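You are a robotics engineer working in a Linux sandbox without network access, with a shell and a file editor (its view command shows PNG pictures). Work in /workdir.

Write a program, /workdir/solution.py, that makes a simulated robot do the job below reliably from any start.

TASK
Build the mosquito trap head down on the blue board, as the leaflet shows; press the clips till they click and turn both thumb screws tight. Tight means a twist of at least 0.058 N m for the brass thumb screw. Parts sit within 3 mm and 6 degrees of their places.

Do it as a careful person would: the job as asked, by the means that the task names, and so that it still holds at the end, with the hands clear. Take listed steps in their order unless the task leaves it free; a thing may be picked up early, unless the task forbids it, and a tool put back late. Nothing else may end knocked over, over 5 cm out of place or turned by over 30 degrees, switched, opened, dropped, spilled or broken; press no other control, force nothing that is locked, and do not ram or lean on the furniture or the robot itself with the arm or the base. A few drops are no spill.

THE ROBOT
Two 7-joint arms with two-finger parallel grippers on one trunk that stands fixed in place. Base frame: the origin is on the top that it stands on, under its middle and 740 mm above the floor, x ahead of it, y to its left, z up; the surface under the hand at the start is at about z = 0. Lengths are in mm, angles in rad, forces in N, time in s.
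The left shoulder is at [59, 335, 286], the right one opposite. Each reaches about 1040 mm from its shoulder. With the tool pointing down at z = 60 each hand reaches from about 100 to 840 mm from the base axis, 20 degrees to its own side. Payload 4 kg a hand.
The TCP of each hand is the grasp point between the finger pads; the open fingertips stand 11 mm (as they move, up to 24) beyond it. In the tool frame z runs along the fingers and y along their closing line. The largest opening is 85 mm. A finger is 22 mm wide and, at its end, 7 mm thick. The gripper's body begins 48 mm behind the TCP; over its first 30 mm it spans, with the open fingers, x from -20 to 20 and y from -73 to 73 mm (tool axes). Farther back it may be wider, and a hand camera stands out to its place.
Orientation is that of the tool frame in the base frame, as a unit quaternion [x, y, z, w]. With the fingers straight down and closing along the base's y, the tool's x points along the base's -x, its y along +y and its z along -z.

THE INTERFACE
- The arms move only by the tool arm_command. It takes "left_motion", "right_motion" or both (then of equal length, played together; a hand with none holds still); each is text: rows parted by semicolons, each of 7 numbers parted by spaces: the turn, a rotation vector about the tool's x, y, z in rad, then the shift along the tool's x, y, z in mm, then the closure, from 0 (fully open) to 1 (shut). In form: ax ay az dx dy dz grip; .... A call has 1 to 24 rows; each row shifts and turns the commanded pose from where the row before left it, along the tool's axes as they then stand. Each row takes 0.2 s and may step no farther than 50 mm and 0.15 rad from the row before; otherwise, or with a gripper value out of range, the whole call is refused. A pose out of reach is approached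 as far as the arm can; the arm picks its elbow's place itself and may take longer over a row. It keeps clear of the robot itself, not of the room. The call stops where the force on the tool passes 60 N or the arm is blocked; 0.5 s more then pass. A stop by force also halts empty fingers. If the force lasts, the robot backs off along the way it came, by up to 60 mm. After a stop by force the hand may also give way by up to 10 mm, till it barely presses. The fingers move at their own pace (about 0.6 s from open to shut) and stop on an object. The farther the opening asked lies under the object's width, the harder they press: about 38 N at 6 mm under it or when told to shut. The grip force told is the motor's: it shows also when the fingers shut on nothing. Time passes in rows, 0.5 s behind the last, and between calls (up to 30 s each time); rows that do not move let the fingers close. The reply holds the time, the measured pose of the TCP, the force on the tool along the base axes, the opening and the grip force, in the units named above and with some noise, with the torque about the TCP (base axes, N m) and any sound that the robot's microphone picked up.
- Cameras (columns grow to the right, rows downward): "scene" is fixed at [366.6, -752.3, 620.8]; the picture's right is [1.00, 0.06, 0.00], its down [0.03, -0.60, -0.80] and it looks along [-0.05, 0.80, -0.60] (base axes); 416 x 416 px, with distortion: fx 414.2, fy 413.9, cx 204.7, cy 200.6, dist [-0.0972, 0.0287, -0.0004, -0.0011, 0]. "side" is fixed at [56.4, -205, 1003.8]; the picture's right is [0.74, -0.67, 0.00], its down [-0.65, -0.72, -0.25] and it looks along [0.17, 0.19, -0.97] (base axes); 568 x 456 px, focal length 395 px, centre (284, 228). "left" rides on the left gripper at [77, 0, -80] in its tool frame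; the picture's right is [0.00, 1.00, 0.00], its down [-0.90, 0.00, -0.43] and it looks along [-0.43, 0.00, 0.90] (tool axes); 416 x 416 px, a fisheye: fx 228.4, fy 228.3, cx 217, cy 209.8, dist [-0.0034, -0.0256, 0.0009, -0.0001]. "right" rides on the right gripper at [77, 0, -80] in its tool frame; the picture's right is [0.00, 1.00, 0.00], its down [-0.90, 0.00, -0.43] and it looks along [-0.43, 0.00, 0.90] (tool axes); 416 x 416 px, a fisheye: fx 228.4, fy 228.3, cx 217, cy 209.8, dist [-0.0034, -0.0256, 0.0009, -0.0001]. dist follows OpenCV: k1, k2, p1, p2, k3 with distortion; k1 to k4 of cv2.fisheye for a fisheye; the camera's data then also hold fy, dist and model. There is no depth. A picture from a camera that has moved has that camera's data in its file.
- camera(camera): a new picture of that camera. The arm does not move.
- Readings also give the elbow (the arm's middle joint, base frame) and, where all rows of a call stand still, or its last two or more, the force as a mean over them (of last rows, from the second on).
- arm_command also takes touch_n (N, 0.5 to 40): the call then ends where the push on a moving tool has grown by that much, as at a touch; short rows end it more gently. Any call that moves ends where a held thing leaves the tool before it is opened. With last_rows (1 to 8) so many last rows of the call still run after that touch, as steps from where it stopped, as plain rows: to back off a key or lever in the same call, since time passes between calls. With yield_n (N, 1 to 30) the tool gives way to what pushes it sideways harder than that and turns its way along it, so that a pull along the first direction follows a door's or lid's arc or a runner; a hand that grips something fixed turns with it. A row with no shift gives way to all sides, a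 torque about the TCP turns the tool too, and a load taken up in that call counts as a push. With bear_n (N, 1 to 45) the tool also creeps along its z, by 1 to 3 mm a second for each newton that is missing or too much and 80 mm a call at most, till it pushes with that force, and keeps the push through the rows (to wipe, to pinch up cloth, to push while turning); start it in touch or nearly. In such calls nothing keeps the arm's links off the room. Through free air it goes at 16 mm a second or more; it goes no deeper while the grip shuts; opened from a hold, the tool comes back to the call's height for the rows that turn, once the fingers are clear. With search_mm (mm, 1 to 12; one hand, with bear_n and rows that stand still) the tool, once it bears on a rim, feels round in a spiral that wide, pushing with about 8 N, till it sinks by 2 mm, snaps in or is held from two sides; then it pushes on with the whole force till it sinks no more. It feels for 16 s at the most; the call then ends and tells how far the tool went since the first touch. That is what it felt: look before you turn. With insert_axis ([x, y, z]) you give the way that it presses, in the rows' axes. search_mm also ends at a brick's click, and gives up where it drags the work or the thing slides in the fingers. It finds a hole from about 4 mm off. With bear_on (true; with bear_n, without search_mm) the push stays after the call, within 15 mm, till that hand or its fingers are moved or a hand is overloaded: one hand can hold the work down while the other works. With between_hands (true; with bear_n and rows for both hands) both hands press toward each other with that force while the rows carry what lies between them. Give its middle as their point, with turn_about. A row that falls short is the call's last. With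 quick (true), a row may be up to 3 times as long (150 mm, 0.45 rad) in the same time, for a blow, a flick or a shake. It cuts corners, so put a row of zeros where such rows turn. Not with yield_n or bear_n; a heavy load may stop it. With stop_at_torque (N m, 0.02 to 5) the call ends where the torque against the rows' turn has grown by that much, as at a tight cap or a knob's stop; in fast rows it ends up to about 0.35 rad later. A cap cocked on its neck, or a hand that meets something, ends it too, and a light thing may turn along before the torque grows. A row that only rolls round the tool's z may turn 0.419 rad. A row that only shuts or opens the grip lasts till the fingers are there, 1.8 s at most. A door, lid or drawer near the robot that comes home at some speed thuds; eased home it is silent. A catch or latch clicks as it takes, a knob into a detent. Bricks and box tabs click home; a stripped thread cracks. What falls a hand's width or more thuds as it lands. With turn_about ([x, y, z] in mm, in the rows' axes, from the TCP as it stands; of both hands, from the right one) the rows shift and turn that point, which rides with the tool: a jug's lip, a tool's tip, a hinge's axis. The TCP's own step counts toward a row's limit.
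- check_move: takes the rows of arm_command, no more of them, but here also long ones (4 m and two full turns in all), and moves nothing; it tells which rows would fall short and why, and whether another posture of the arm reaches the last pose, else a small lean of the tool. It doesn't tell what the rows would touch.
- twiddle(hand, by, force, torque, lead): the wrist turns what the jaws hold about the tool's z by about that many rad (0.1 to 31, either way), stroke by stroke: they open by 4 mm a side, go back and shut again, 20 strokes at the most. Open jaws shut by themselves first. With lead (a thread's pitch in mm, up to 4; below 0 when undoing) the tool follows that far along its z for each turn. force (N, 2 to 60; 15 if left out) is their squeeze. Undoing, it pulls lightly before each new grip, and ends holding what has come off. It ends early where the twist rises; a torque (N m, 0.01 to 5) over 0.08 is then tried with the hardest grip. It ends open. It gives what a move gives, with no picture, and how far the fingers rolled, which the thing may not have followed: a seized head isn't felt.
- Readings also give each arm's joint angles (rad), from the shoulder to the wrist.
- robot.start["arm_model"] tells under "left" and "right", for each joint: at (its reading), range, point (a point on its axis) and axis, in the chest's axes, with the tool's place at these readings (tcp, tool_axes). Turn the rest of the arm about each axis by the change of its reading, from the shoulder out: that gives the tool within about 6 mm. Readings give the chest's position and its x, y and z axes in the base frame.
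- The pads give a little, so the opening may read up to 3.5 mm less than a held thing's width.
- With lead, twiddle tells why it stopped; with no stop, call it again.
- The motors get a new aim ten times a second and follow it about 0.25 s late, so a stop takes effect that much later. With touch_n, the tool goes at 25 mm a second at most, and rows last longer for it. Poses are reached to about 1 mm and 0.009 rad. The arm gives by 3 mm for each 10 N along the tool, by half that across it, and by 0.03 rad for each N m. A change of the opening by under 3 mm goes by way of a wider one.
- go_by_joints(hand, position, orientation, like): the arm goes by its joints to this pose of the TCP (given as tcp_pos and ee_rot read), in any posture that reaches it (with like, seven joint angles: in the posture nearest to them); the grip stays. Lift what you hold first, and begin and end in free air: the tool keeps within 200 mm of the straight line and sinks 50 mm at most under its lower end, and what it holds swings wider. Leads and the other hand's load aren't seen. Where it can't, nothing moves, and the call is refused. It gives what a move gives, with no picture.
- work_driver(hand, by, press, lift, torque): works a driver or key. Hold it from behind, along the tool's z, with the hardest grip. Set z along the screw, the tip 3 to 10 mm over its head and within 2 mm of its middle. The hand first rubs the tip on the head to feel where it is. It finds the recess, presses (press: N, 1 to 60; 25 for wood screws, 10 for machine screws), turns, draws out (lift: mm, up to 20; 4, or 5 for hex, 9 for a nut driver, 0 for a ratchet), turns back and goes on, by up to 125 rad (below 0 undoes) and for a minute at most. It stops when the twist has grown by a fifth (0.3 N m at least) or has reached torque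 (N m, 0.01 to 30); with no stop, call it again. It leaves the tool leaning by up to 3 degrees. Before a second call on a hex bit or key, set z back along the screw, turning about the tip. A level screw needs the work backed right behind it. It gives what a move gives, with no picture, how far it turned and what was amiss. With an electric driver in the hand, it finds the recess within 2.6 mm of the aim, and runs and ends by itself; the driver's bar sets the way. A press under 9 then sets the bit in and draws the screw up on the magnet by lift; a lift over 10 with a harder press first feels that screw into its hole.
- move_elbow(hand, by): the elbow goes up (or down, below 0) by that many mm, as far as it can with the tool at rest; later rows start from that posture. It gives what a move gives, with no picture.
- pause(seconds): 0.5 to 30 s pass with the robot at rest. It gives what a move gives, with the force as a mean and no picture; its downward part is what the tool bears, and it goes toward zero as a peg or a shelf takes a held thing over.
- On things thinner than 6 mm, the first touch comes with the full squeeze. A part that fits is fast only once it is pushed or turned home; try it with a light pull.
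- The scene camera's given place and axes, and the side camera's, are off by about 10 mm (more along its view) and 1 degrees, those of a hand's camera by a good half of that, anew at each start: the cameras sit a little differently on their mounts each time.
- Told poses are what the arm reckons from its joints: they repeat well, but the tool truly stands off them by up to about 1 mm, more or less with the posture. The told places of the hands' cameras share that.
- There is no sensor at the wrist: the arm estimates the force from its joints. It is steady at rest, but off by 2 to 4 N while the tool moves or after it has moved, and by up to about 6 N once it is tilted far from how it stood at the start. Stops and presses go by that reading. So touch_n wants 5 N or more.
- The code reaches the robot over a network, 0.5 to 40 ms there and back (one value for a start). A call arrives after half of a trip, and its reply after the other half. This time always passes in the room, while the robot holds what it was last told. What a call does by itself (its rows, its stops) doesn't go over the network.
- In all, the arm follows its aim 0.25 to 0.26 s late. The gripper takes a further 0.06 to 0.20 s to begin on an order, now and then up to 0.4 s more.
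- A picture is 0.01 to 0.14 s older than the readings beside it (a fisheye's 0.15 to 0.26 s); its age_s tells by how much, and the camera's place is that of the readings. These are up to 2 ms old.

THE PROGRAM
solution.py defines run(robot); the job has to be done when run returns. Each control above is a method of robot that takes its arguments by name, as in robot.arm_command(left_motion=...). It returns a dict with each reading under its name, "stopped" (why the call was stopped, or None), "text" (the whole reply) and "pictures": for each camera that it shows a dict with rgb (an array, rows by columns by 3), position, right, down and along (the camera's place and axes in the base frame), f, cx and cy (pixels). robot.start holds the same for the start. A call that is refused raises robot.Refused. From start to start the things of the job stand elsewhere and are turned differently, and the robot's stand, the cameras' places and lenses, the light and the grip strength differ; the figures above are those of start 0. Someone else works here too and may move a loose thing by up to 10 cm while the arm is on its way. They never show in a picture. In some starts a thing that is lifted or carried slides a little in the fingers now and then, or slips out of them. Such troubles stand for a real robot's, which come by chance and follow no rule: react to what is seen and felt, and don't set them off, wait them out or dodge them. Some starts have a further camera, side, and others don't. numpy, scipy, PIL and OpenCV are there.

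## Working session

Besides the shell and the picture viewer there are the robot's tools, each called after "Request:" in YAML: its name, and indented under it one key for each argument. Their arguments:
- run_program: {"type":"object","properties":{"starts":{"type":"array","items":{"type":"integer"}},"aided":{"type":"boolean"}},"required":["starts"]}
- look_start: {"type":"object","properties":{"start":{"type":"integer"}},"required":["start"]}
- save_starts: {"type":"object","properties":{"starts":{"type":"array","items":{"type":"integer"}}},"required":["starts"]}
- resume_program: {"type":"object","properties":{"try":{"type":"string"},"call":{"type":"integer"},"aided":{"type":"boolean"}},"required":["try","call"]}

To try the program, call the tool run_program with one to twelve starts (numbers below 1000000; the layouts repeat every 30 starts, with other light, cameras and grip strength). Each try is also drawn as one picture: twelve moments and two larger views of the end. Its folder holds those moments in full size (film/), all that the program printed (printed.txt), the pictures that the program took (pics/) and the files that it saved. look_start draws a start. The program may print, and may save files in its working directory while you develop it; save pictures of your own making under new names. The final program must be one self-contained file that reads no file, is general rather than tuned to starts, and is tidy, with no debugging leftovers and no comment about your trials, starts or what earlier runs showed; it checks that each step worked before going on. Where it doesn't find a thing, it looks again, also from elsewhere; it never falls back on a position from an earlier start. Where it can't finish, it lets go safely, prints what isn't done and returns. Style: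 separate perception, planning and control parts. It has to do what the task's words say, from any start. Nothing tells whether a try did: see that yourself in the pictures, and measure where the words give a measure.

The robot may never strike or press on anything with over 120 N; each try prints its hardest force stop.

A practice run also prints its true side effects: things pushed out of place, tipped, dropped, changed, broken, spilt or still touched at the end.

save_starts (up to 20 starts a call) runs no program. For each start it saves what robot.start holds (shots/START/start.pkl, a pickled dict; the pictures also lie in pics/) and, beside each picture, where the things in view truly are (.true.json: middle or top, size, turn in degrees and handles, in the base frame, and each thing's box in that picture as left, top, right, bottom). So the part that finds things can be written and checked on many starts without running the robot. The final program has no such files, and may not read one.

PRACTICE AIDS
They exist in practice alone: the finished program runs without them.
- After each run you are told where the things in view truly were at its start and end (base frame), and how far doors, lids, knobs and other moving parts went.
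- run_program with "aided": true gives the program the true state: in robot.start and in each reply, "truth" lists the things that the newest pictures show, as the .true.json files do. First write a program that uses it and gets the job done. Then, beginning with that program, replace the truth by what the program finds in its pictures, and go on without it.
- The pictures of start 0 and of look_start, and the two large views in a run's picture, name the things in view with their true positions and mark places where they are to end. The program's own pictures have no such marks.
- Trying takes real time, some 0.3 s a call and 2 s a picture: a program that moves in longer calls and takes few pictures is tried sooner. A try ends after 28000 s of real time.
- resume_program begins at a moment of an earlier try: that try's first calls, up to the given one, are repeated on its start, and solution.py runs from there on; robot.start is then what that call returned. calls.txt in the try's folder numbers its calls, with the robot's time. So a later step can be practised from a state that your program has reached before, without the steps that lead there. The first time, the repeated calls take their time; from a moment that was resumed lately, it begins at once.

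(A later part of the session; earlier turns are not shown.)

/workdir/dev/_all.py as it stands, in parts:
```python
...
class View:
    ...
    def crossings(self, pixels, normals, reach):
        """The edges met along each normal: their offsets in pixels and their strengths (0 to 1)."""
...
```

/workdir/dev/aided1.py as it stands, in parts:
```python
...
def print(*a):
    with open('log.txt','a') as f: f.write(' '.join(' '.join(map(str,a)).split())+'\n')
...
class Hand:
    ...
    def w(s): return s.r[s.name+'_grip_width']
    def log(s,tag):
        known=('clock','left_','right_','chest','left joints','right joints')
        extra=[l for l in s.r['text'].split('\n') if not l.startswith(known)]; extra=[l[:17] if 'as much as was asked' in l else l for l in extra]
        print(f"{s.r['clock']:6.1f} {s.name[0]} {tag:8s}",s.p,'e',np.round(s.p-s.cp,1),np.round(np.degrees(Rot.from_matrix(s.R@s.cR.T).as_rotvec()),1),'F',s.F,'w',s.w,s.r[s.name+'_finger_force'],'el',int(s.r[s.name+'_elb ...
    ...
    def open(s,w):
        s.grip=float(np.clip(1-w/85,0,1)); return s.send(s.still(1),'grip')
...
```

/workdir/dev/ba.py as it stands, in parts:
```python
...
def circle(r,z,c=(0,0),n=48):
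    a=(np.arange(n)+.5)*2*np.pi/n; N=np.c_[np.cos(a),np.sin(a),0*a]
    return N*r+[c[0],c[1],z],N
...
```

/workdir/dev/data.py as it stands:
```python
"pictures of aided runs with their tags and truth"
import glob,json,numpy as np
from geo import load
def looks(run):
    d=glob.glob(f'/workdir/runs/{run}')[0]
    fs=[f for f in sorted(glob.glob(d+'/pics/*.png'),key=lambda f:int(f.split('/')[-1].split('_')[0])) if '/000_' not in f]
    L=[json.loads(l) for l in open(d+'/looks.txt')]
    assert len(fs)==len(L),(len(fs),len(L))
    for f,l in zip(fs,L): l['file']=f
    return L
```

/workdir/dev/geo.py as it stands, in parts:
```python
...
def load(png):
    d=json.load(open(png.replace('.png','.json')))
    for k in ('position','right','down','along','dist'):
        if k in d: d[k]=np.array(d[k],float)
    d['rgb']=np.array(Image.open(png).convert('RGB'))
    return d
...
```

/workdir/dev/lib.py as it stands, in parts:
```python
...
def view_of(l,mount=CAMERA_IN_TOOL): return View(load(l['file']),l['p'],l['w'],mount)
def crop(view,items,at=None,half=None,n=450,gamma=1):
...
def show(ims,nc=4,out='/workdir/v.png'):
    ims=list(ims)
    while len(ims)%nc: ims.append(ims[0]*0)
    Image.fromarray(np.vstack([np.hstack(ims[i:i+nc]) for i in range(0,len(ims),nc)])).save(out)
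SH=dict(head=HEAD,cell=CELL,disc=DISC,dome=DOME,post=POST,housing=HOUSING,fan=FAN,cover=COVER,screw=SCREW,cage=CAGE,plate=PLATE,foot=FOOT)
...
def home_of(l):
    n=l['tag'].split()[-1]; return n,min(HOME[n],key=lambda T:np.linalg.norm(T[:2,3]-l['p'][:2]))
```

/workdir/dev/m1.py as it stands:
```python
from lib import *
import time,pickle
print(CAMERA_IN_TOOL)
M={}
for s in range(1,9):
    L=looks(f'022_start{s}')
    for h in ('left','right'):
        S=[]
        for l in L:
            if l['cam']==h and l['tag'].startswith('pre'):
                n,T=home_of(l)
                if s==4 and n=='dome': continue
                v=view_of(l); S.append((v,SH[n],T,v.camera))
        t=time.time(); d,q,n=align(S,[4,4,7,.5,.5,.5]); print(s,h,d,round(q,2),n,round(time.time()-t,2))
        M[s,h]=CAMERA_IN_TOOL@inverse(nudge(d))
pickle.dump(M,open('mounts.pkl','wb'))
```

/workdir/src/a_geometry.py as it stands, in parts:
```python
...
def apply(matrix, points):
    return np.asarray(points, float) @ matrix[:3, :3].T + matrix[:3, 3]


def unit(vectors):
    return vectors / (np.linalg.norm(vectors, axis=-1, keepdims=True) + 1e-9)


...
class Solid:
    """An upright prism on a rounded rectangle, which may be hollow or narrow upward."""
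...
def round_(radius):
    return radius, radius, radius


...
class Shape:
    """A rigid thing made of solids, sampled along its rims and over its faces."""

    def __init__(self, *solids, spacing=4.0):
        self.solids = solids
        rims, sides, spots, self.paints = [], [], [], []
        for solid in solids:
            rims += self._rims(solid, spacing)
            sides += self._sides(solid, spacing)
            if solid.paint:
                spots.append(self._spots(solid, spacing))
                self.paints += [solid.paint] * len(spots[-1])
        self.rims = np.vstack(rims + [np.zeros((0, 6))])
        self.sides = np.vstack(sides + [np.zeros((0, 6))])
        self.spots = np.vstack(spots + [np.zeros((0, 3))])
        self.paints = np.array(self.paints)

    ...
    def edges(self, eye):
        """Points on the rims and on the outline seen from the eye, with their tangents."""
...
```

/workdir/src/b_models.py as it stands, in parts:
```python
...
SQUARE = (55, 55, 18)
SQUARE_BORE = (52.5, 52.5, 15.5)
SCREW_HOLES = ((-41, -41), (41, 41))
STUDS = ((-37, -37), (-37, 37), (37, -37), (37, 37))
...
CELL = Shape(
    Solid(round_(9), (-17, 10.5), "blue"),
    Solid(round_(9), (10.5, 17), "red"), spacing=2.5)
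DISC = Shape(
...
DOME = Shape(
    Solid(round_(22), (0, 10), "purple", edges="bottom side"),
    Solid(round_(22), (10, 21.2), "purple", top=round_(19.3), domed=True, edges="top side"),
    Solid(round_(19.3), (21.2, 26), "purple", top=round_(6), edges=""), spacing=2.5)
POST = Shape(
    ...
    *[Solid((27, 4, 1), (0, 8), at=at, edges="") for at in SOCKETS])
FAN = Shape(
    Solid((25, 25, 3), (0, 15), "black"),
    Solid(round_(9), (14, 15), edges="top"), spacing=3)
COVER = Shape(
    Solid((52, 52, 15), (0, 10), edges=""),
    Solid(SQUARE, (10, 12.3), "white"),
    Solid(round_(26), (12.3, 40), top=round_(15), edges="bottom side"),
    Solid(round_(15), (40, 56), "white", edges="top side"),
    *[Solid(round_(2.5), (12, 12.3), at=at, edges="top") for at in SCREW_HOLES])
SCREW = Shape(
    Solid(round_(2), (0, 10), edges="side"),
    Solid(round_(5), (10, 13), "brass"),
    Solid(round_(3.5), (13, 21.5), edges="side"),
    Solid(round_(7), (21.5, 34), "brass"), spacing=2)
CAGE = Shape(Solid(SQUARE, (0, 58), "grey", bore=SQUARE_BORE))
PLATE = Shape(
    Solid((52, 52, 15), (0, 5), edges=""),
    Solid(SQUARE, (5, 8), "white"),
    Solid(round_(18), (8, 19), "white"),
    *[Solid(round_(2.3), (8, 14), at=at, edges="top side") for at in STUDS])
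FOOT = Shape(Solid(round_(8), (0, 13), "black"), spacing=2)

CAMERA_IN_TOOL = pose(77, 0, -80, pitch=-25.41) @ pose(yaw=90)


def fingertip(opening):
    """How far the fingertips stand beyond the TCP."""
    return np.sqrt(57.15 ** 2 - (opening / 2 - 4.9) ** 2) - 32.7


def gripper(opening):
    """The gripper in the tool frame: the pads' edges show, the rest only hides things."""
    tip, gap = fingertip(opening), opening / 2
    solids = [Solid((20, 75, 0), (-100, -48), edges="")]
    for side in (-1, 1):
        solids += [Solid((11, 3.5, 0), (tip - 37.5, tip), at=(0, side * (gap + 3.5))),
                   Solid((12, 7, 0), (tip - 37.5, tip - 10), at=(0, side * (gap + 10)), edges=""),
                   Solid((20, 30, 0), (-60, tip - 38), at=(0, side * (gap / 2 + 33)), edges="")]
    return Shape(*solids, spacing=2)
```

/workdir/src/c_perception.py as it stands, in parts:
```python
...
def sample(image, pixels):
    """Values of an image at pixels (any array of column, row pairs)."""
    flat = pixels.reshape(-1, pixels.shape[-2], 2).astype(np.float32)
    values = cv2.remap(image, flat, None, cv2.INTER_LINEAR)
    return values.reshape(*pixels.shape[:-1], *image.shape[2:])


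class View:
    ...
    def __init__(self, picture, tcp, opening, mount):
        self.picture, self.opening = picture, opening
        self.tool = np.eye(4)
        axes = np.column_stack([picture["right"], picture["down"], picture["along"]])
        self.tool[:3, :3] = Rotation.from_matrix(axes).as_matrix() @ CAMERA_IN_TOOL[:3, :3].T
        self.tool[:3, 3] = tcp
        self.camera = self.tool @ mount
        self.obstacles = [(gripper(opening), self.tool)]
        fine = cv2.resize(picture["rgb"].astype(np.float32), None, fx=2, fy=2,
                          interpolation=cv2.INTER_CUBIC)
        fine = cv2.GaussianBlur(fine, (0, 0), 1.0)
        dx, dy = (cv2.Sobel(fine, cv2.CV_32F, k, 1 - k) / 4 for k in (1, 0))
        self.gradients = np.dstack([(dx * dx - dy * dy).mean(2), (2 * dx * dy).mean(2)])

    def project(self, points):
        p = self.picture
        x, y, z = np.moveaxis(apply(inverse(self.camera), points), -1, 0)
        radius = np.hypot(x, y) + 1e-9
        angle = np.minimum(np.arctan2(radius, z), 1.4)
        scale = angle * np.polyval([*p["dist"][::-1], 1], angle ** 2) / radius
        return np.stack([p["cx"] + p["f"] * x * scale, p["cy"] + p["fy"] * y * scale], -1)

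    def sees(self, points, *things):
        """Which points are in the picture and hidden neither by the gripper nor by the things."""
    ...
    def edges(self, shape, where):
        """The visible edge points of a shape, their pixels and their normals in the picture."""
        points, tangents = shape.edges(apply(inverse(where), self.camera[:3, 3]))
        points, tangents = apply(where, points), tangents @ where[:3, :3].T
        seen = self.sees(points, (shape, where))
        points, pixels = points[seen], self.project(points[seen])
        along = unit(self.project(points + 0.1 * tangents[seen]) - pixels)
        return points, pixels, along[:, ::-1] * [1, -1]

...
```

View /workdir/v.png

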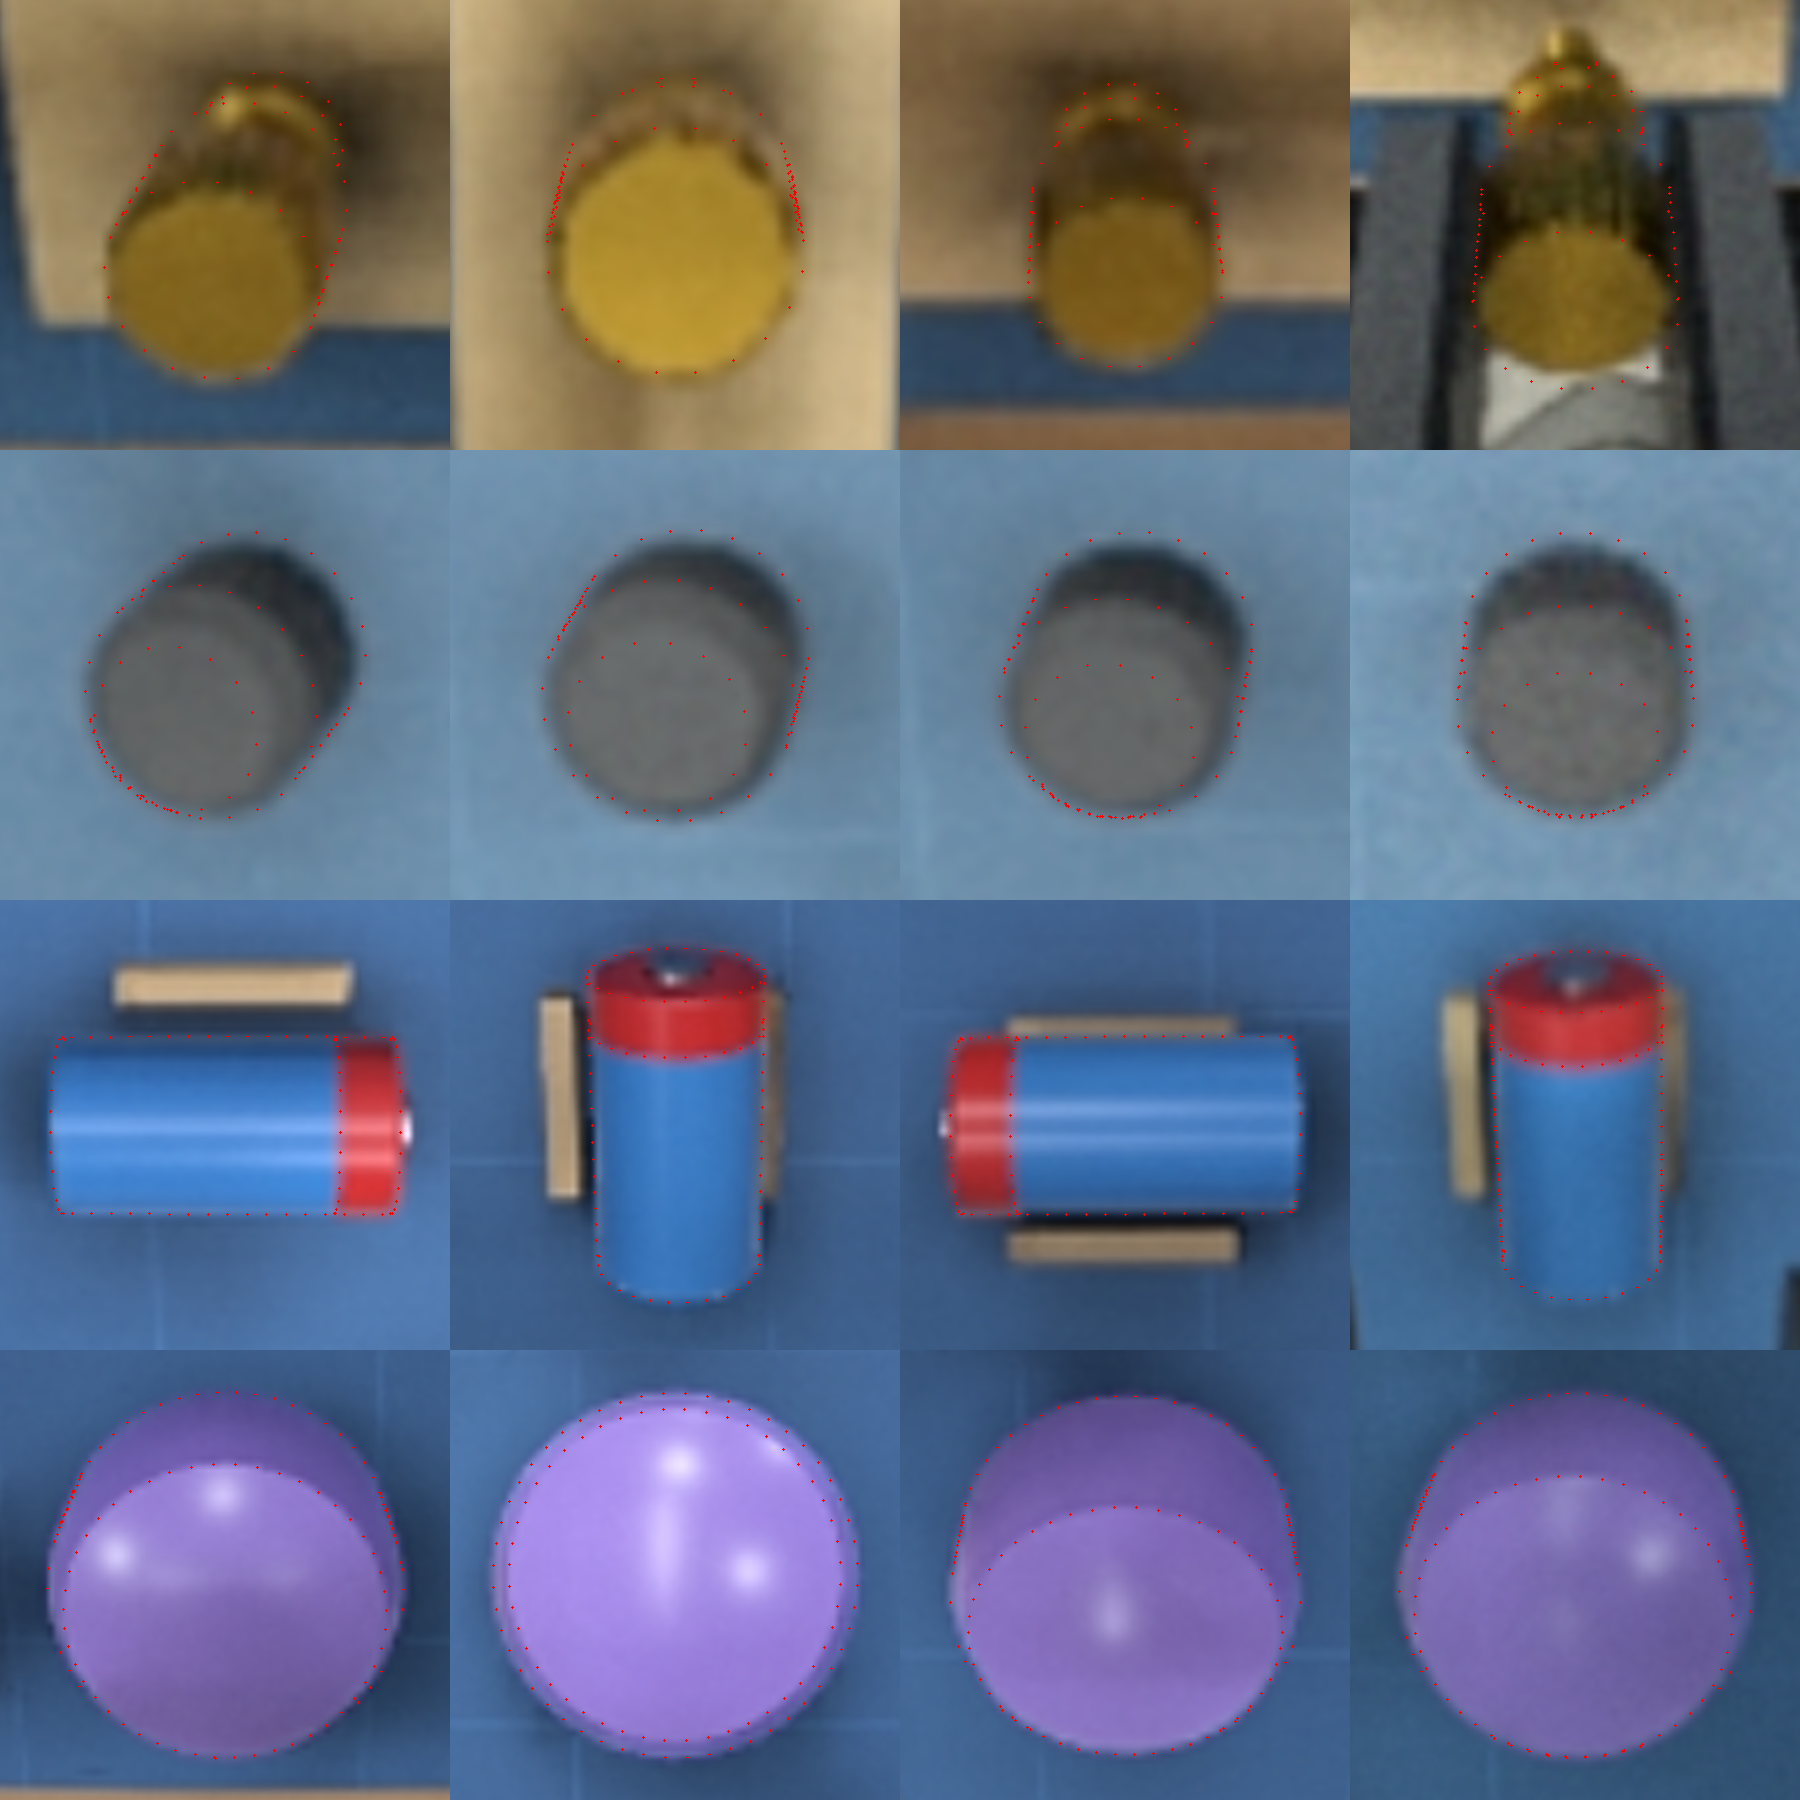

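```bash
cd /workdir/src; python - <<'E'
s=open('b_models.py').read()
def rep(a,b):
    global s
    assert a in s,a
    s=s.replace(a,b)
rep('''    Solid(round_(9), (-17, 10.5), "blue"),
    Solid(round_(9), (10.5, 17), "red")''','''    Solid(round_(9), (-17, 10.7), edges="bottom side"),
    Solid(round_(9), (10.7, 16.6), "red")''')
rep('''(0, 10), "purple", edges="bottom side"),
    Solid(round_(22), (10, 21.2), "purple", top=round_(19.3), domed=True, edges="top side"),
    Solid(round_(19.3), (21.2, 26)''','''(0, 11.7), "purple", edges="bottom side"),
    Solid(round_(22), (11.7, 21.4), "purple", top=round_(19.1), domed=True, edges="top side"),
    Solid(round_(19.1), (21.4, 26)''')
a=s.index('FAN = Shape'); b=s.index('CAMERA_IN_TOOL')
s=s[:a]+'''FAN = Shape(
    Solid((25, 25, 3), (0, 15), "black", bore=round_(23.7)),
    Solid(round_(9), (0, 15), "black", edges="top"), spacing=3)
COVER = Shape(
    Solid((52, 52, 15), (4, 10), edges=""),
    Solid(SQUARE, (10, 12.4), "white", edges="top"),
    Solid(round_(27.3), (12.4, 37.5), top=round_(15), edges="bottom side"),
    Solid(round_(15), (37.5, 55.7), "white", edges="top side"),
    *[Solid(round_(2.5), (12, 12.4), at=at, edges="top") for at in SCREW_HOLES])
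SCREW = Shape(
    Solid(round_(1.8), (0, 10.2), edges="bottom side"),
    Solid(round_(5.1), (10.2, 13), edges="bottom side"),
    Solid(round_(3), (13, 21), edges="side"),
    Solid(round_(6.9), (21, 34), "brass"), spacing=2)
CAGE = Shape(Solid(SQUARE, (0, 58), "grey", bore=SQUARE_BORE))
PLATE = Shape(
    Solid((52, 52, 15), (0, 5), edges=""),
    Solid(SQUARE, (5, 8), "white", edges="top"),
    Solid(round_(17.8), (8, 18.4), "white"),
    *[Solid(round_(2.3), (8, 12.8), at=at, edges="top side") for at in STUDS])
FOOT = Shape(
    Solid(round_(7.9), (0, 11.5), "black"),
    Solid(round_(7.9), (11.5, 13), "black", top=round_(6), edges=""), spacing=2)

'''+s[b:]
open('b_models.py','w').write(s)
s=open('c_perception.py').read()
rep('''        points, pixels = points[seen], self.project(points[seen])
''','''        seen = np.flatnonzero(seen)
        cells = np.floor(self.project(points[seen]) / 2) @ [1, 1000]
        seen = seen[np.sort(np.unique(cells, return_index=True)[1])]
        points, pixels = points[seen], self.project(points[seen])
''')
open('c_perception.py','w').write(s)
E
cd ../dev; python m1.py | tail -16; cat > g1.py <<'E'
from lib import *
import pickle
M=pickle.load(open('mounts.pkl','rb'))
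ims=[]
for s,i in ((4,2),(4,4),(4,8),(4,3),(6,53),(6,45)):
    l=looks(f'022_start{s}')[i]; v=view_of(l,M[s,l['cam']]); v.obstacles=[]
    c=v.project(apply(v.tool,[0,0,-12.]))
    ims.append(crop(v,[(gripper(l['w']),v.tool)],at=c,half=90,n=600,gamma=.55))
show(ims,3)
E
python g1.py
```

```text
1 left [-1.58 -6.36  3.02 -0.    0.1  -0.  ] 0.75 1009 0.05
1 right [-5.4  -2.66 -5.2  -0.1  -0.07  0.29] 0.66 854 0.05
2 left [-2.32 -3.13 -1.34 -0.25 -0.08  0.17] 0.67 998 0.05
2 right [  0.06  -3.38 -11.71   0.61   0.05   0.04] 0.72 856 0.05
3 left [-3.84 -3.06 -2.67  0.45  0.11 -0.53] 0.68 1003 0.05
3 right [-2.74 -0.67 -4.64  0.08  0.32  0.05] 0.67 837 0.05
4 left [-3.43 -1.62  3.66 -0.15 -0.07 -0.24] 0.75 904 0.04
4 right [ 4.1  -0.05 13.23  0.16 -0.31  0.11] 0.67 851 0.05
5 left [-0.85  3.63  3.37  0.01 -0.23  0.08] 0.71 982 0.05
5 right [0.85 5.34 4.18 0.46 0.22 0.53] 0.71 841 0.06
6 left [ 2.32  5.56 -3.14  0.03  0.21  0.17] 0.7 990 0.05
6 right [ 0.    3.07 -2.39 -0.26  0.   -0.19] 0.73 830 0.05
7 left [-6.59 -3.88 -9.39  0.23 -0.51  0.22] 0.72 1014 0.05
7 right [-0.9  -1.15 -1.34 -0.03 -0.01 -0.42] 0.72 835 0.05
8 left [ 2.37  9.33 -3.77 -0.34  0.02  0.45] 0.73 984 0.05
8 right [ 1.57  5.18  9.95 -0.36  0.06  0.58] 0.63 845 0.05
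```

View /workdir/v.png

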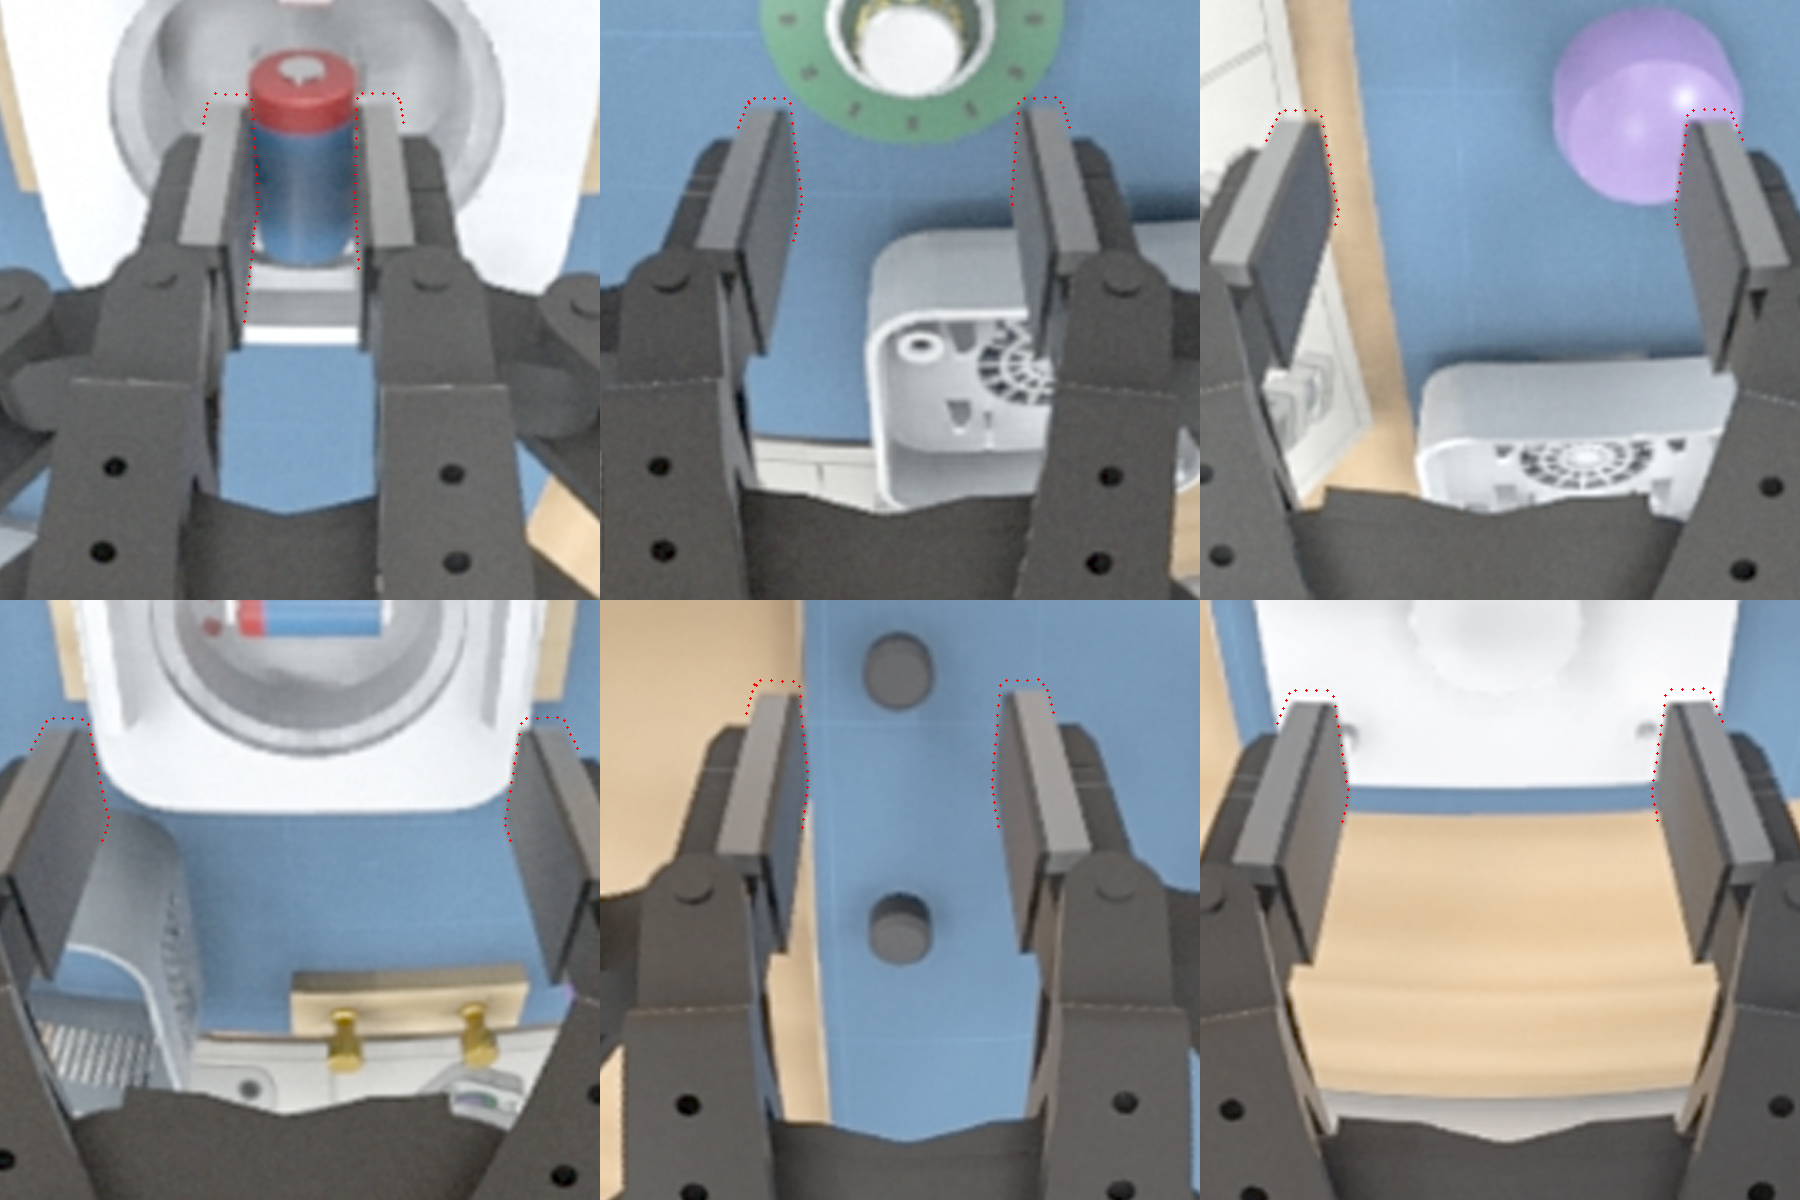

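```bash
cd /workdir/dev; cat > g2.py <<'E'
from lib import *
import pickle
M=pickle.load(open('mounts.pkl','rb'))
V=[]
for s in range(1,9):
    for i,l in enumerate(looks(f'022_start{s}')):
        if l['cam']!='scene' and l['tag'].split()[0] in('pre','placed') and i%4==s%4 or l['tag'].startswith('pre') and s%2:
            v=view_of(l,M[s,l['cam']]); v.obstacles=[]; v.s=s; v.h=l['cam']; v.picture['rgb']=v.picture['rgb']; V.append(v)
V=V[::2]; print(len(V))
def pads(w,hx,t,dt,L,g,x0):
    tip=fingertip(w)+dt
    return Shape(*[Solid((hx,t/2,0),(tip-L,tip),at=(x0,k*(w/2+g+t/2))) for k in (-1,1)],spacing=2.5)
def score(par,tol):
    t=[]
    for v in V:
        _,uv,n=v.edges(pads(v.opening,**par),v.tool); o,s=v.crossings(uv,n,5); t.append((s*np.exp(-.5*(o/tol)**2)).max(1))
    return np.concatenate(t).mean()
par=dict(hx=11,t=7,dt=-2,L=35,g=.3,x0=0)
for st in (.8,.4,.2):
    tol=max(.7,1.5*st); best=score(par,tol)
    for it in range(3):
        ch=False
        for k in par:
            for sg in (1,-1):
                while True:
                    q=dict(par); q[k]+=sg*st; sc=score(q,tol)
                    if sc>best+1e-4: best,par,ch=sc,q,True
                    else: break
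        if not ch: break
    print(par,best)
ims=[crop(v,[(pads(v.opening,**par),v.tool)],at=v.project(apply(v.tool,[0,0,-2.])),half=85,n=600,gamma=.55) for v in V[3:70:12]]
show(ims,3)
E
time python g2.py
```

```text
60
{'hx': 11.0, 't': 6.2, 'dt': -1.2, 'L': 35.8, 'g': 0.3, 'x0': 0} 0.5687772183203059
{'hx': 11.4, 't': 6.2, 'dt': 0.40000000000000013, 'L': 36.599999999999994, 'g': 0.3, 'x0': -0.4} 0.46900659833702624
{'hx': 11.4, 't': 6.2, 'dt': 0.40000000000000013, 'L': 36.599999999999994, 'g': 0.3, 'x0': -0.4} 0.46900659833702624
real	2m34.036s
user	2m32.477s
sys	0m0.976s
```

View /workdir/v.png

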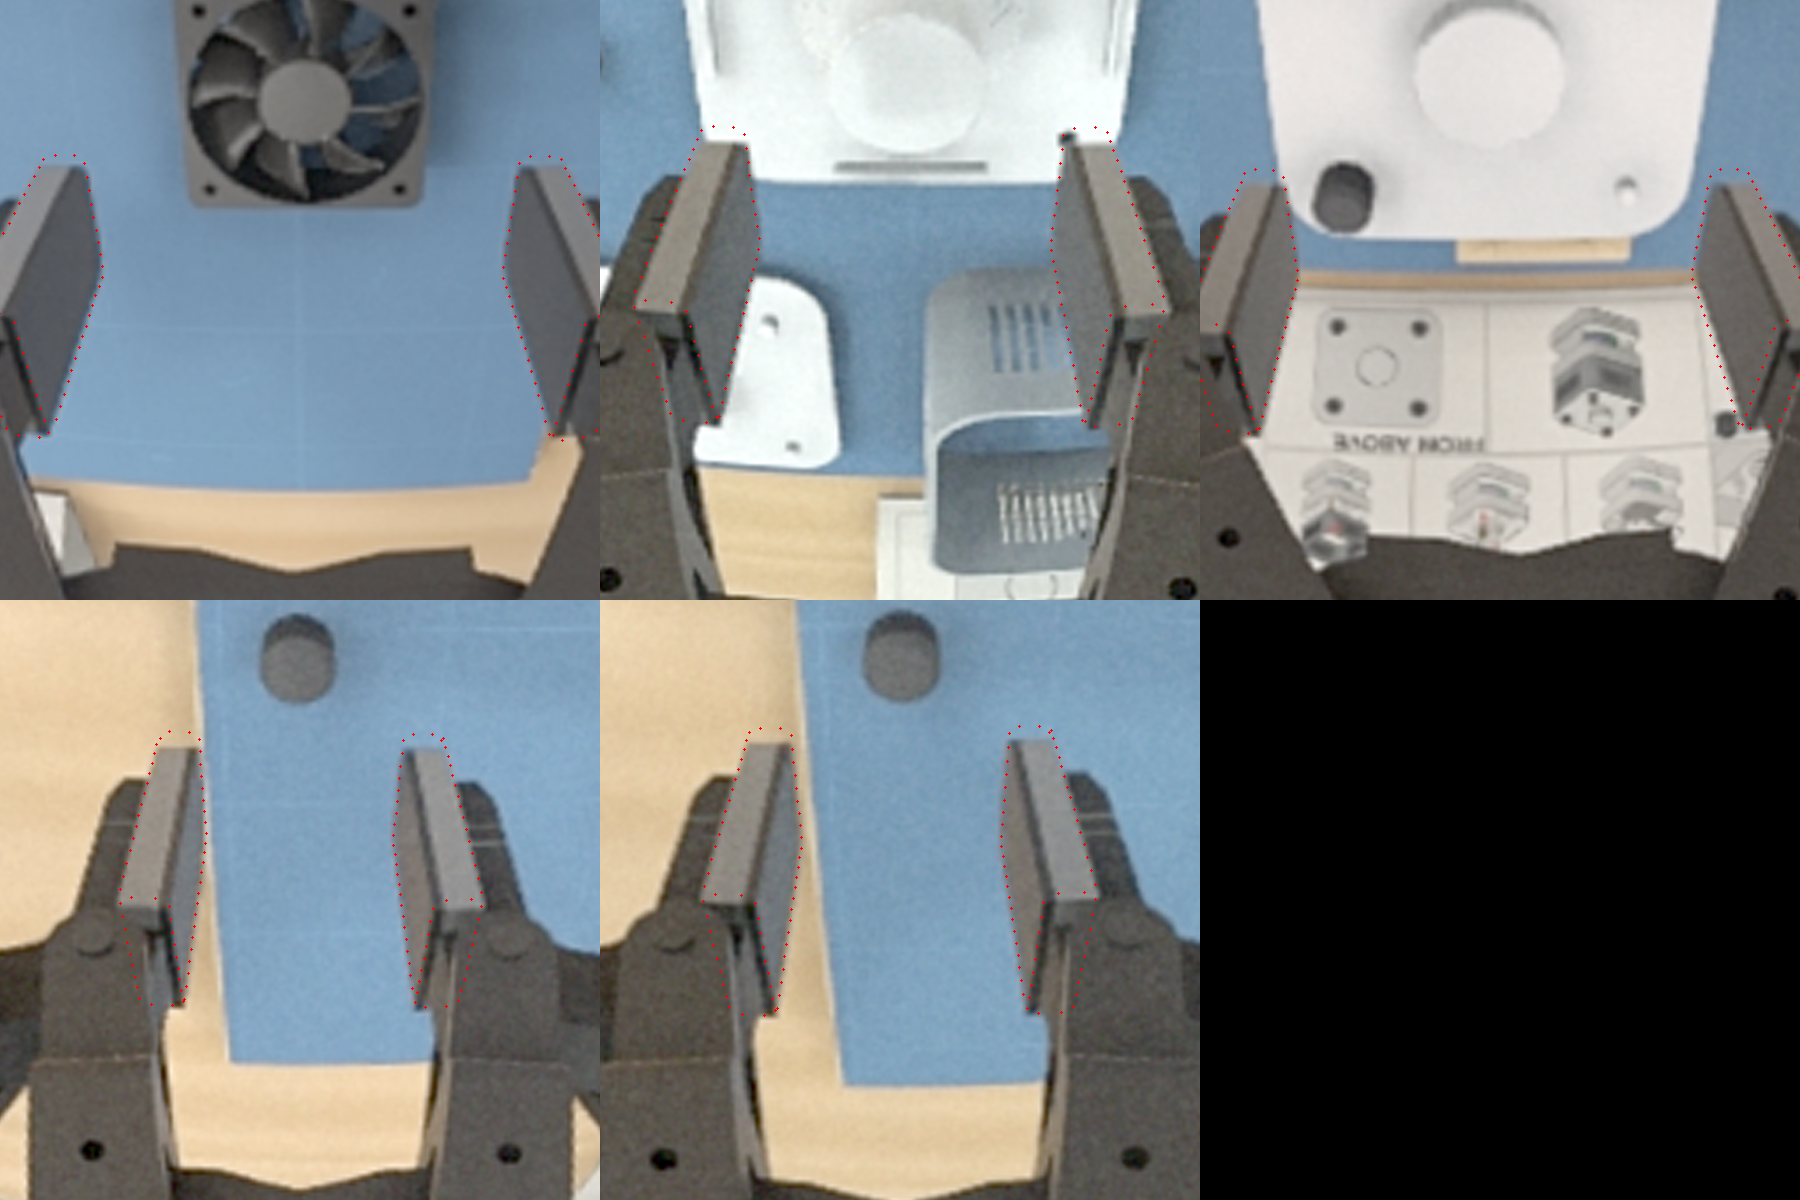

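```bash
cd /workdir/dev; cat > g3.py <<'E'
from lib import *
import pickle
from scipy.optimize import least_squares
M=pickle.load(open('mounts.pkl','rb'))
V=[]
for s in range(1,9):
    for i,l in enumerate(looks(f'022_start{s}')):
        if l['cam']!='scene' and l['tag'].split()[0] in('pre','placed') and l['w']>25 and i%3==s%3:
            v=view_of(l,M[s,l['cam']]); v.obstacles=[]; v.s=s; v.h=l['cam']; V.append(v)
print(len(V))
K='yA zA yB zC yC yD zD yF xp z1 z2 y2'.split()
x0=np.array([6.5,-3.5,.3,-2,.3,.3,-36,6.5,10,-50,-47,8.])
def wires(w,x):
    yA,zA,yB,zC,yC,yD,zD,yF,xp,z1,z2,y2=x; o=np.array([0,w/2,fingertip(w)])
    A,B,C,D,E,F=o+np.array([(11,yA,zA),(11,yB,zA),(-11,yC,zC),(-11,yD,zD),(-11,yD+2.5,zD),(11,yF,zA-8)])
    seg=[(F,A,3),(A,B,4),(B,C,6),(C,D,10),(D,E,2),((xp,0,z1),(xp,y2,z2),5)]+([((xp,y2,z2),(xp,y2+7,z2),4)] if w>55 else [])
    P=[];T=[];I=[]
    for k in (1,-1):
        for j,(a,b,n) in enumerate(seg):
            a=np.array(a)*[1,k,1];b=np.array(b)*[1,k,1]
            for t in np.linspace(.18,.82,n): P.append(a+t*(b-a));T.append(unit(b-a));I.append(j)
    return np.array(P),np.array(T),np.array(I)
x=x0.copy()
v=V[5]
for reach,tol in ((12,5),(6,2),(5,1),(5,.8)):
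    obs=[]
    for v in V:
        P,T,I=wires(v.opening,x); uv=v.project(apply(v.tool,P)); t=unit(v.project(apply(v.tool,P+.1*T))-uv); n=t[:,::-1]*[1,-1]
        o,s=v.crossings(uv,n,reach); w=s**3*np.exp(-.5*(o/tol)**2); k=w.argmax(1); r=np.arange(len(k))
        obs.append((uv+n*o[r,k][:,None],n,w[r,k]**.5,I))
    def res(x): return np.concatenate([((v.project(apply(v.tool,wires(v.opening,x)[0]))-q)*n).sum(1)*w for v,(q,n,w,I) in zip(V,obs)]+[(x-x0)*.1])
    r=least_squares(res,x,loss='soft_l1',f_scale=.5,max_nfev=10); x=r.x; print(dict(zip(K,np.round(x,2).tolist())))
I=np.concatenate([o[3] for o in obs]); W=np.concatenate([o[2] for o in obs]); f=r.fun[:len(I)]
for j in range(7): print(j,f[I==j].std().round(2),W[I==j].mean().round(2))
ims=[]
for v in V[3:70:12]:
    c=v.project(apply(v.tool,[0,0,-12.])); half=90;n=600;Kk=n/2/half; Mx=np.array([[Kk,0,n/2-Kk*c[0]],[0,Kk,n/2-Kk*c[1]]])
    im=cv2.warpAffine((255*(v.picture['rgb']/255.)**.55).astype(np.uint8),Mx,(n,n),flags=cv2.INTER_CUBIC)
    for u in v.project(apply(v.tool,wires(v.opening,x)[0])): cv2.circle(im,tuple(np.round(Mx@[*u,1]).astype(int).tolist()),1,(255,0,0),-1)
    ims.append(im[:500])
show(ims[:3],3)
E
time python g3.py
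```

```text
83
{'yA': 6.43, 'zA': -3.11, 'yB': -0.84, 'zC': 0.91, 'yC': 0.21, 'yD': -0.04, 'zD': -36.92, 'yF': 6.37, 'xp': 11.68, 'z1': -51.4, 'z2': -49.09, 'y2': 7.9}
{'yA': 6.47, 'zA': -3.14, 'yB': -0.86, 'zC': 1.52, 'yC': 0.22, 'yD': -0.06, 'zD': -36.96, 'yF': 6.47, 'xp': 12.07, 'z1': -51.54, 'z2': -49.45, 'y2': 7.6}
{'yA': 6.47, 'zA': -3.17, 'yB': -0.88, 'zC': 1.57, 'yC': 0.22, 'yD': -0.06, 'zD': -36.96, 'yF': 6.47, 'xp': 12.42, 'z1': -51.67, 'z2': -49.61, 'y2': 7.51}
{'yA': 6.47, 'zA': -3.19, 'yB': -0.9, 'zC': 1.56, 'yC': 0.22, 'yD': -0.07, 'zD': -36.96, 'yF': 6.47, 'xp': 12.66, 'z1': -51.75, 'z2': -49.72, 'y2': 7.5}
0 0.25 0.54
1 0.28 0.63
2 0.35 0.7
3 0.35 0.76
4 0.38 0.73
5 0.41 0.78
6 0.44 0.79
real	0m20.124s
user	0m21.240s
sys	0m0.598s
```

View /workdir/v.png

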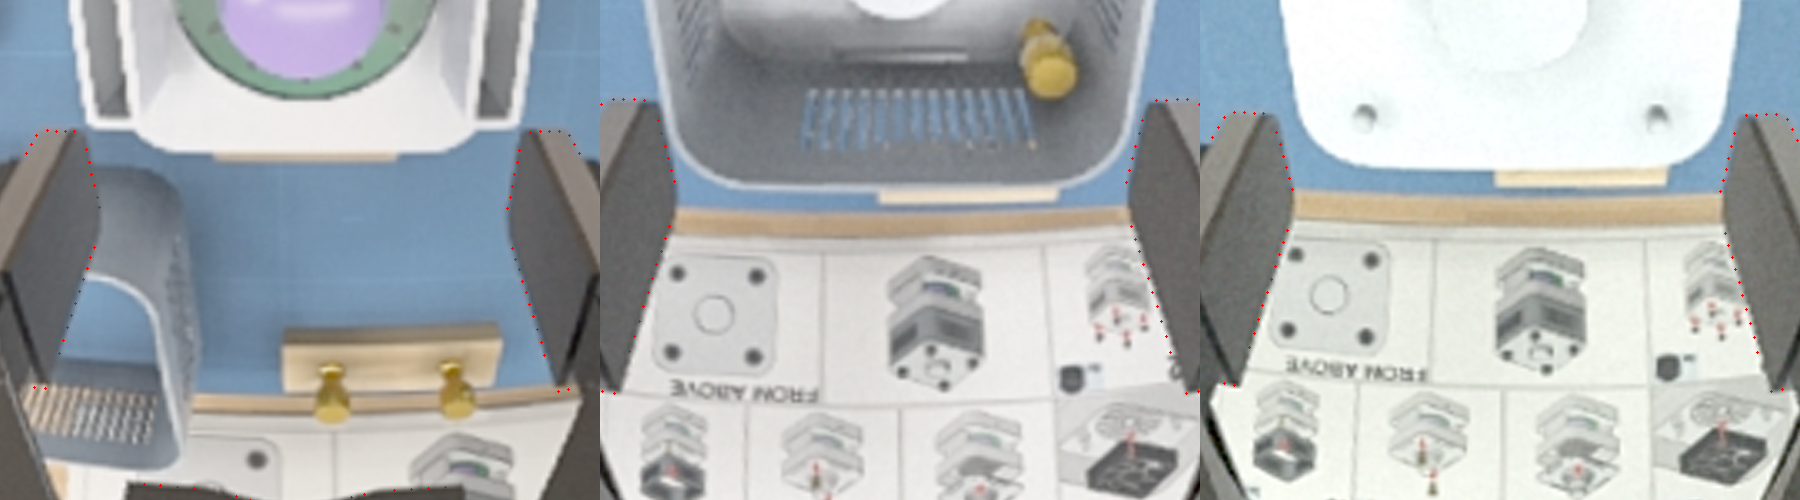

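```bash
cd /workdir/src; python - <<'E'
s=open('b_models.py').read()
a=s.index('def gripper(opening)')
s=s[:a]+'''def gripper_body(opening):
    """The gripper's bulk in the tool frame."""
    tip, gap = fingertip(opening), opening / 2
    solids = [Solid((13, 30, 0), (-100, -49), edges="")]
    for side in (-1, 1):
        solids += [Solid((half_x, (outer - inner) / 2, 0), heights, at=(0, side * (inner + outer) / 2), edges="")
                   for half_x, inner, outer, heights in (
                       (11.5, gap - 0.5, gap + 7.5, (tip - 38, tip - 1)),
                       (8, gap + 6, gap + 16, (tip - 38, tip - 10)),
                       (20, 0.75 * gap + 4, 75, (-70, tip - 42)))]
    return Shape(*solids)


def gripper_outline(opening):
    """The outline of the finger pads and of the palm, as the hand's camera sees it."""
    pad = np.array([(11, 6.5, -11.2), (11, 6.5, -3.2), (11, -0.9, -3.2), (-11, 0.2, 1.6),
                    (-11, -0.1, -37), (-11, 2.4, -37)]) + (0, opening / 2, fingertip(opening))
    palm = np.array([(12.7, 0, -51.8), (12.7, 7.5, -49.7), (12.7, 14.5, -49.7)])[:3 if opening > 55 else 2]
    return Shape(lines=[line * (1, side, 1) for line in (pad, palm) for side in (-1, 1)])


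'''
open('b_models.py','w').write(s)
s=open('a_geometry.py').read()
s=s.replace('''    def __init__(self, *solids, spacing=4.0):
        self.solids = solids
        rims, sides, spots, self.paints = [], [], [], []
''','''    def __init__(self, *solids, lines=(), spacing=4.0):
        self.solids = solids
        rims, sides, spots, self.paints = [], [], [], []
        for line in lines:
            for start, end in zip(line, line[1:]):
                shares = np.linspace(0.2, 0.8, 3 + int(np.linalg.norm(end - start) / spacing))
                rims += [[*(start + share * (end - start)), *unit(end - start)] for share in shares]
''')
open('a_geometry.py','w').write(s)
s=open('c_perception.py').read()
s=s.replace("gripper(opening), self.tool","gripper_body(opening), self.tool")
open('c_perception.py','w').write(s)
E
cd ../dev; cat > c1.py <<'E'
from lib import *
import pickle
import matplotlib; 
E
python -c "import matplotlib" ; cat > c1.py <<'E'
from lib import *
import pickle
M=pickle.load(open('mounts.pkl','rb'))
D={}
def board(rgb):
    r,g,b=np.moveaxis(rgb.astype(np.float32),-1,0); m=(b>1.35*r)&(g>1.15*r)&(b>1.1*g)&(b>50)
    return np.median(rgb[m],0),m.mean()
B=[]
for s in range(1,9):
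    for l in looks(f'022_start{s}'):
        if l['cam']=='scene' or not l['tag'].startswith('pre') or (s==4 and 'dome' in l['tag']): continue
        v=view_of(l,M[s,l['cam']]); n,T=home_of(l); sh=SH[n]; P=apply(T,sh.spots); ok=v.sees(P,(sh,T))
        im=cv2.GaussianBlur(v.picture['rgb'].astype(np.float32),(0,0),.8); ref,fr=board(v.picture['rgb']); B.append([*ref,fr])
        c=np.log(sample(im,v.project(P[ok]))+4)-np.log(ref+4)
        D.setdefault(n,[]).append(np.c_[c[:,1],c[:,0]-c[:,1],c[:,2]-c[:,1]])
        for nm,Q in (('board',[(x,y,12) for x in range(205,500,9) for y in (60,75,90,100) if x<420]),('wood',[(x,y,0) for x in range(130,185,9) for y in range(-300,300,20)]),('stand',[(x,y,24) for x in (468,475,482) for y in (-50,-43,-36)])):
            Q=np.array(Q,float); ok=v.sees(Q)&(np.linalg.norm(Q[:,:2]-v.camera[:2,3],axis=1)<(110 if nm!='stand' or n=='screw' else 0))
            if ok.any():
                c=np.log(sample(im,v.project(Q[ok]))+4)-np.log(ref+4); D.setdefault(nm,[]).append(np.c_[c[:,1],c[:,0]-c[:,1],c[:,2]-c[:,1]])
B=np.array(B); print('board',np.percentile(B,[0,10,50,90,100],axis=0).T, np.percentile(np.log((B[:,[0,2]]+4)/(B[:,[1]]+4)),[0,10,50,90,100],axis=0).T)
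for n,d in D.items(): print(f'{n:8s}',*np.percentile(np.vstack(d),[2,15,50,85,98],axis=0).T)
E
python c1.py
```

```text
board [[ 49.    55.    67.    76.    83.  ]
 [ 73.    86.6  102.   118.   126.  ]
 [ 98.   115.   139.   160.4  172.  ]
 [  0.12   0.17   0.32   0.44   0.48]] [[-0.47 -0.43 -0.4  -0.37 -0.35]
 [ 0.26  0.27  0.29  0.31  0.33]]
cell     [-1.13 -1.   -0.77 -0.53 -0.25] [0.41 0.69 1.23 1.59 1.71] [-0.44 -0.27 -0.07 -0.01  0.02]
board    [-0.1  -0.02  0.04  0.12  0.38] [-0.03 -0.02 -0.01  0.    0.6 ] [-0.58 -0.01 -0.    0.    0.01]
wood     [0.34 0.45 0.53 0.59 0.64] [0.55 0.57 0.59 0.6  0.62] [-0.64 -0.62 -0.59 -0.56 -0.52]
disc     [-0.44 -0.27 -0.04  0.13  0.29] [-0.57 -0.33 -0.13  0.01  0.16] [-0.72 -0.65 -0.58 -0.52 -0.45]
dome     [-0.16 -0.08  0.08  0.2   0.31] [0.2  0.35 0.55 0.58 0.59] [0.04 0.09 0.16 0.22 0.25]
post     [-0.07  0.15  0.33  0.43  0.53] [0.3  0.32 0.36 0.38 0.39] [-0.28 -0.27 -0.25 -0.21 -0.18]
housing  [0.03 0.19 0.4  0.55 0.65] [0.31 0.35 0.38 0.39 0.39] [-0.3  -0.29 -0.28 -0.26 -0.21]
fan      [-1.59 -1.3  -0.79 -0.48 -0.39] [0.08 0.15 0.4  0.42 0.43] [-0.34 -0.32 -0.3  -0.07 -0.02]
cover    [0.61 0.71 0.8  0.87 0.91] [0.35 0.36 0.36 0.37 0.38] [-0.3  -0.29 -0.28 -0.27 -0.27]
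screw    [-0.42 -0.1   0.13  0.18  0.2 ] [0.52 0.6  0.64 0.66 0.71] [-1.44 -1.39 -1.27 -0.86 -0.67]
stand    [0.09 0.17 0.3  0.45 0.55] [0.54 0.54 0.57 0.59 0.61] [-0.71 -0.7  -0.64 -0.6  -0.58]
cage     [-0.3  -0.12 -0.    0.24  0.34] [0.18 0.22 0.25 0.28 0.29] [-0.22 -0.2  -0.17 -0.14 -0.12]
plate    [0.47 0.65 0.74 0.82 0.9 ] [0.37 0.38 0.39 0.39 0.4 ] [-0.3  -0.29 -0.29 -0.28 -0.27]
foot     [-1.26 -0.68 -0.6  -0.5  -0.46] [0.15 0.22 0.38 0.39 0.41] [-0.29 -0.28 -0.26 -0.13 -0.07]Traceback (most recent call last):
  File "<string>", line 1, in <module>
    import matplotlib
ModuleNotFoundError: No module named 'matplotlib'
```

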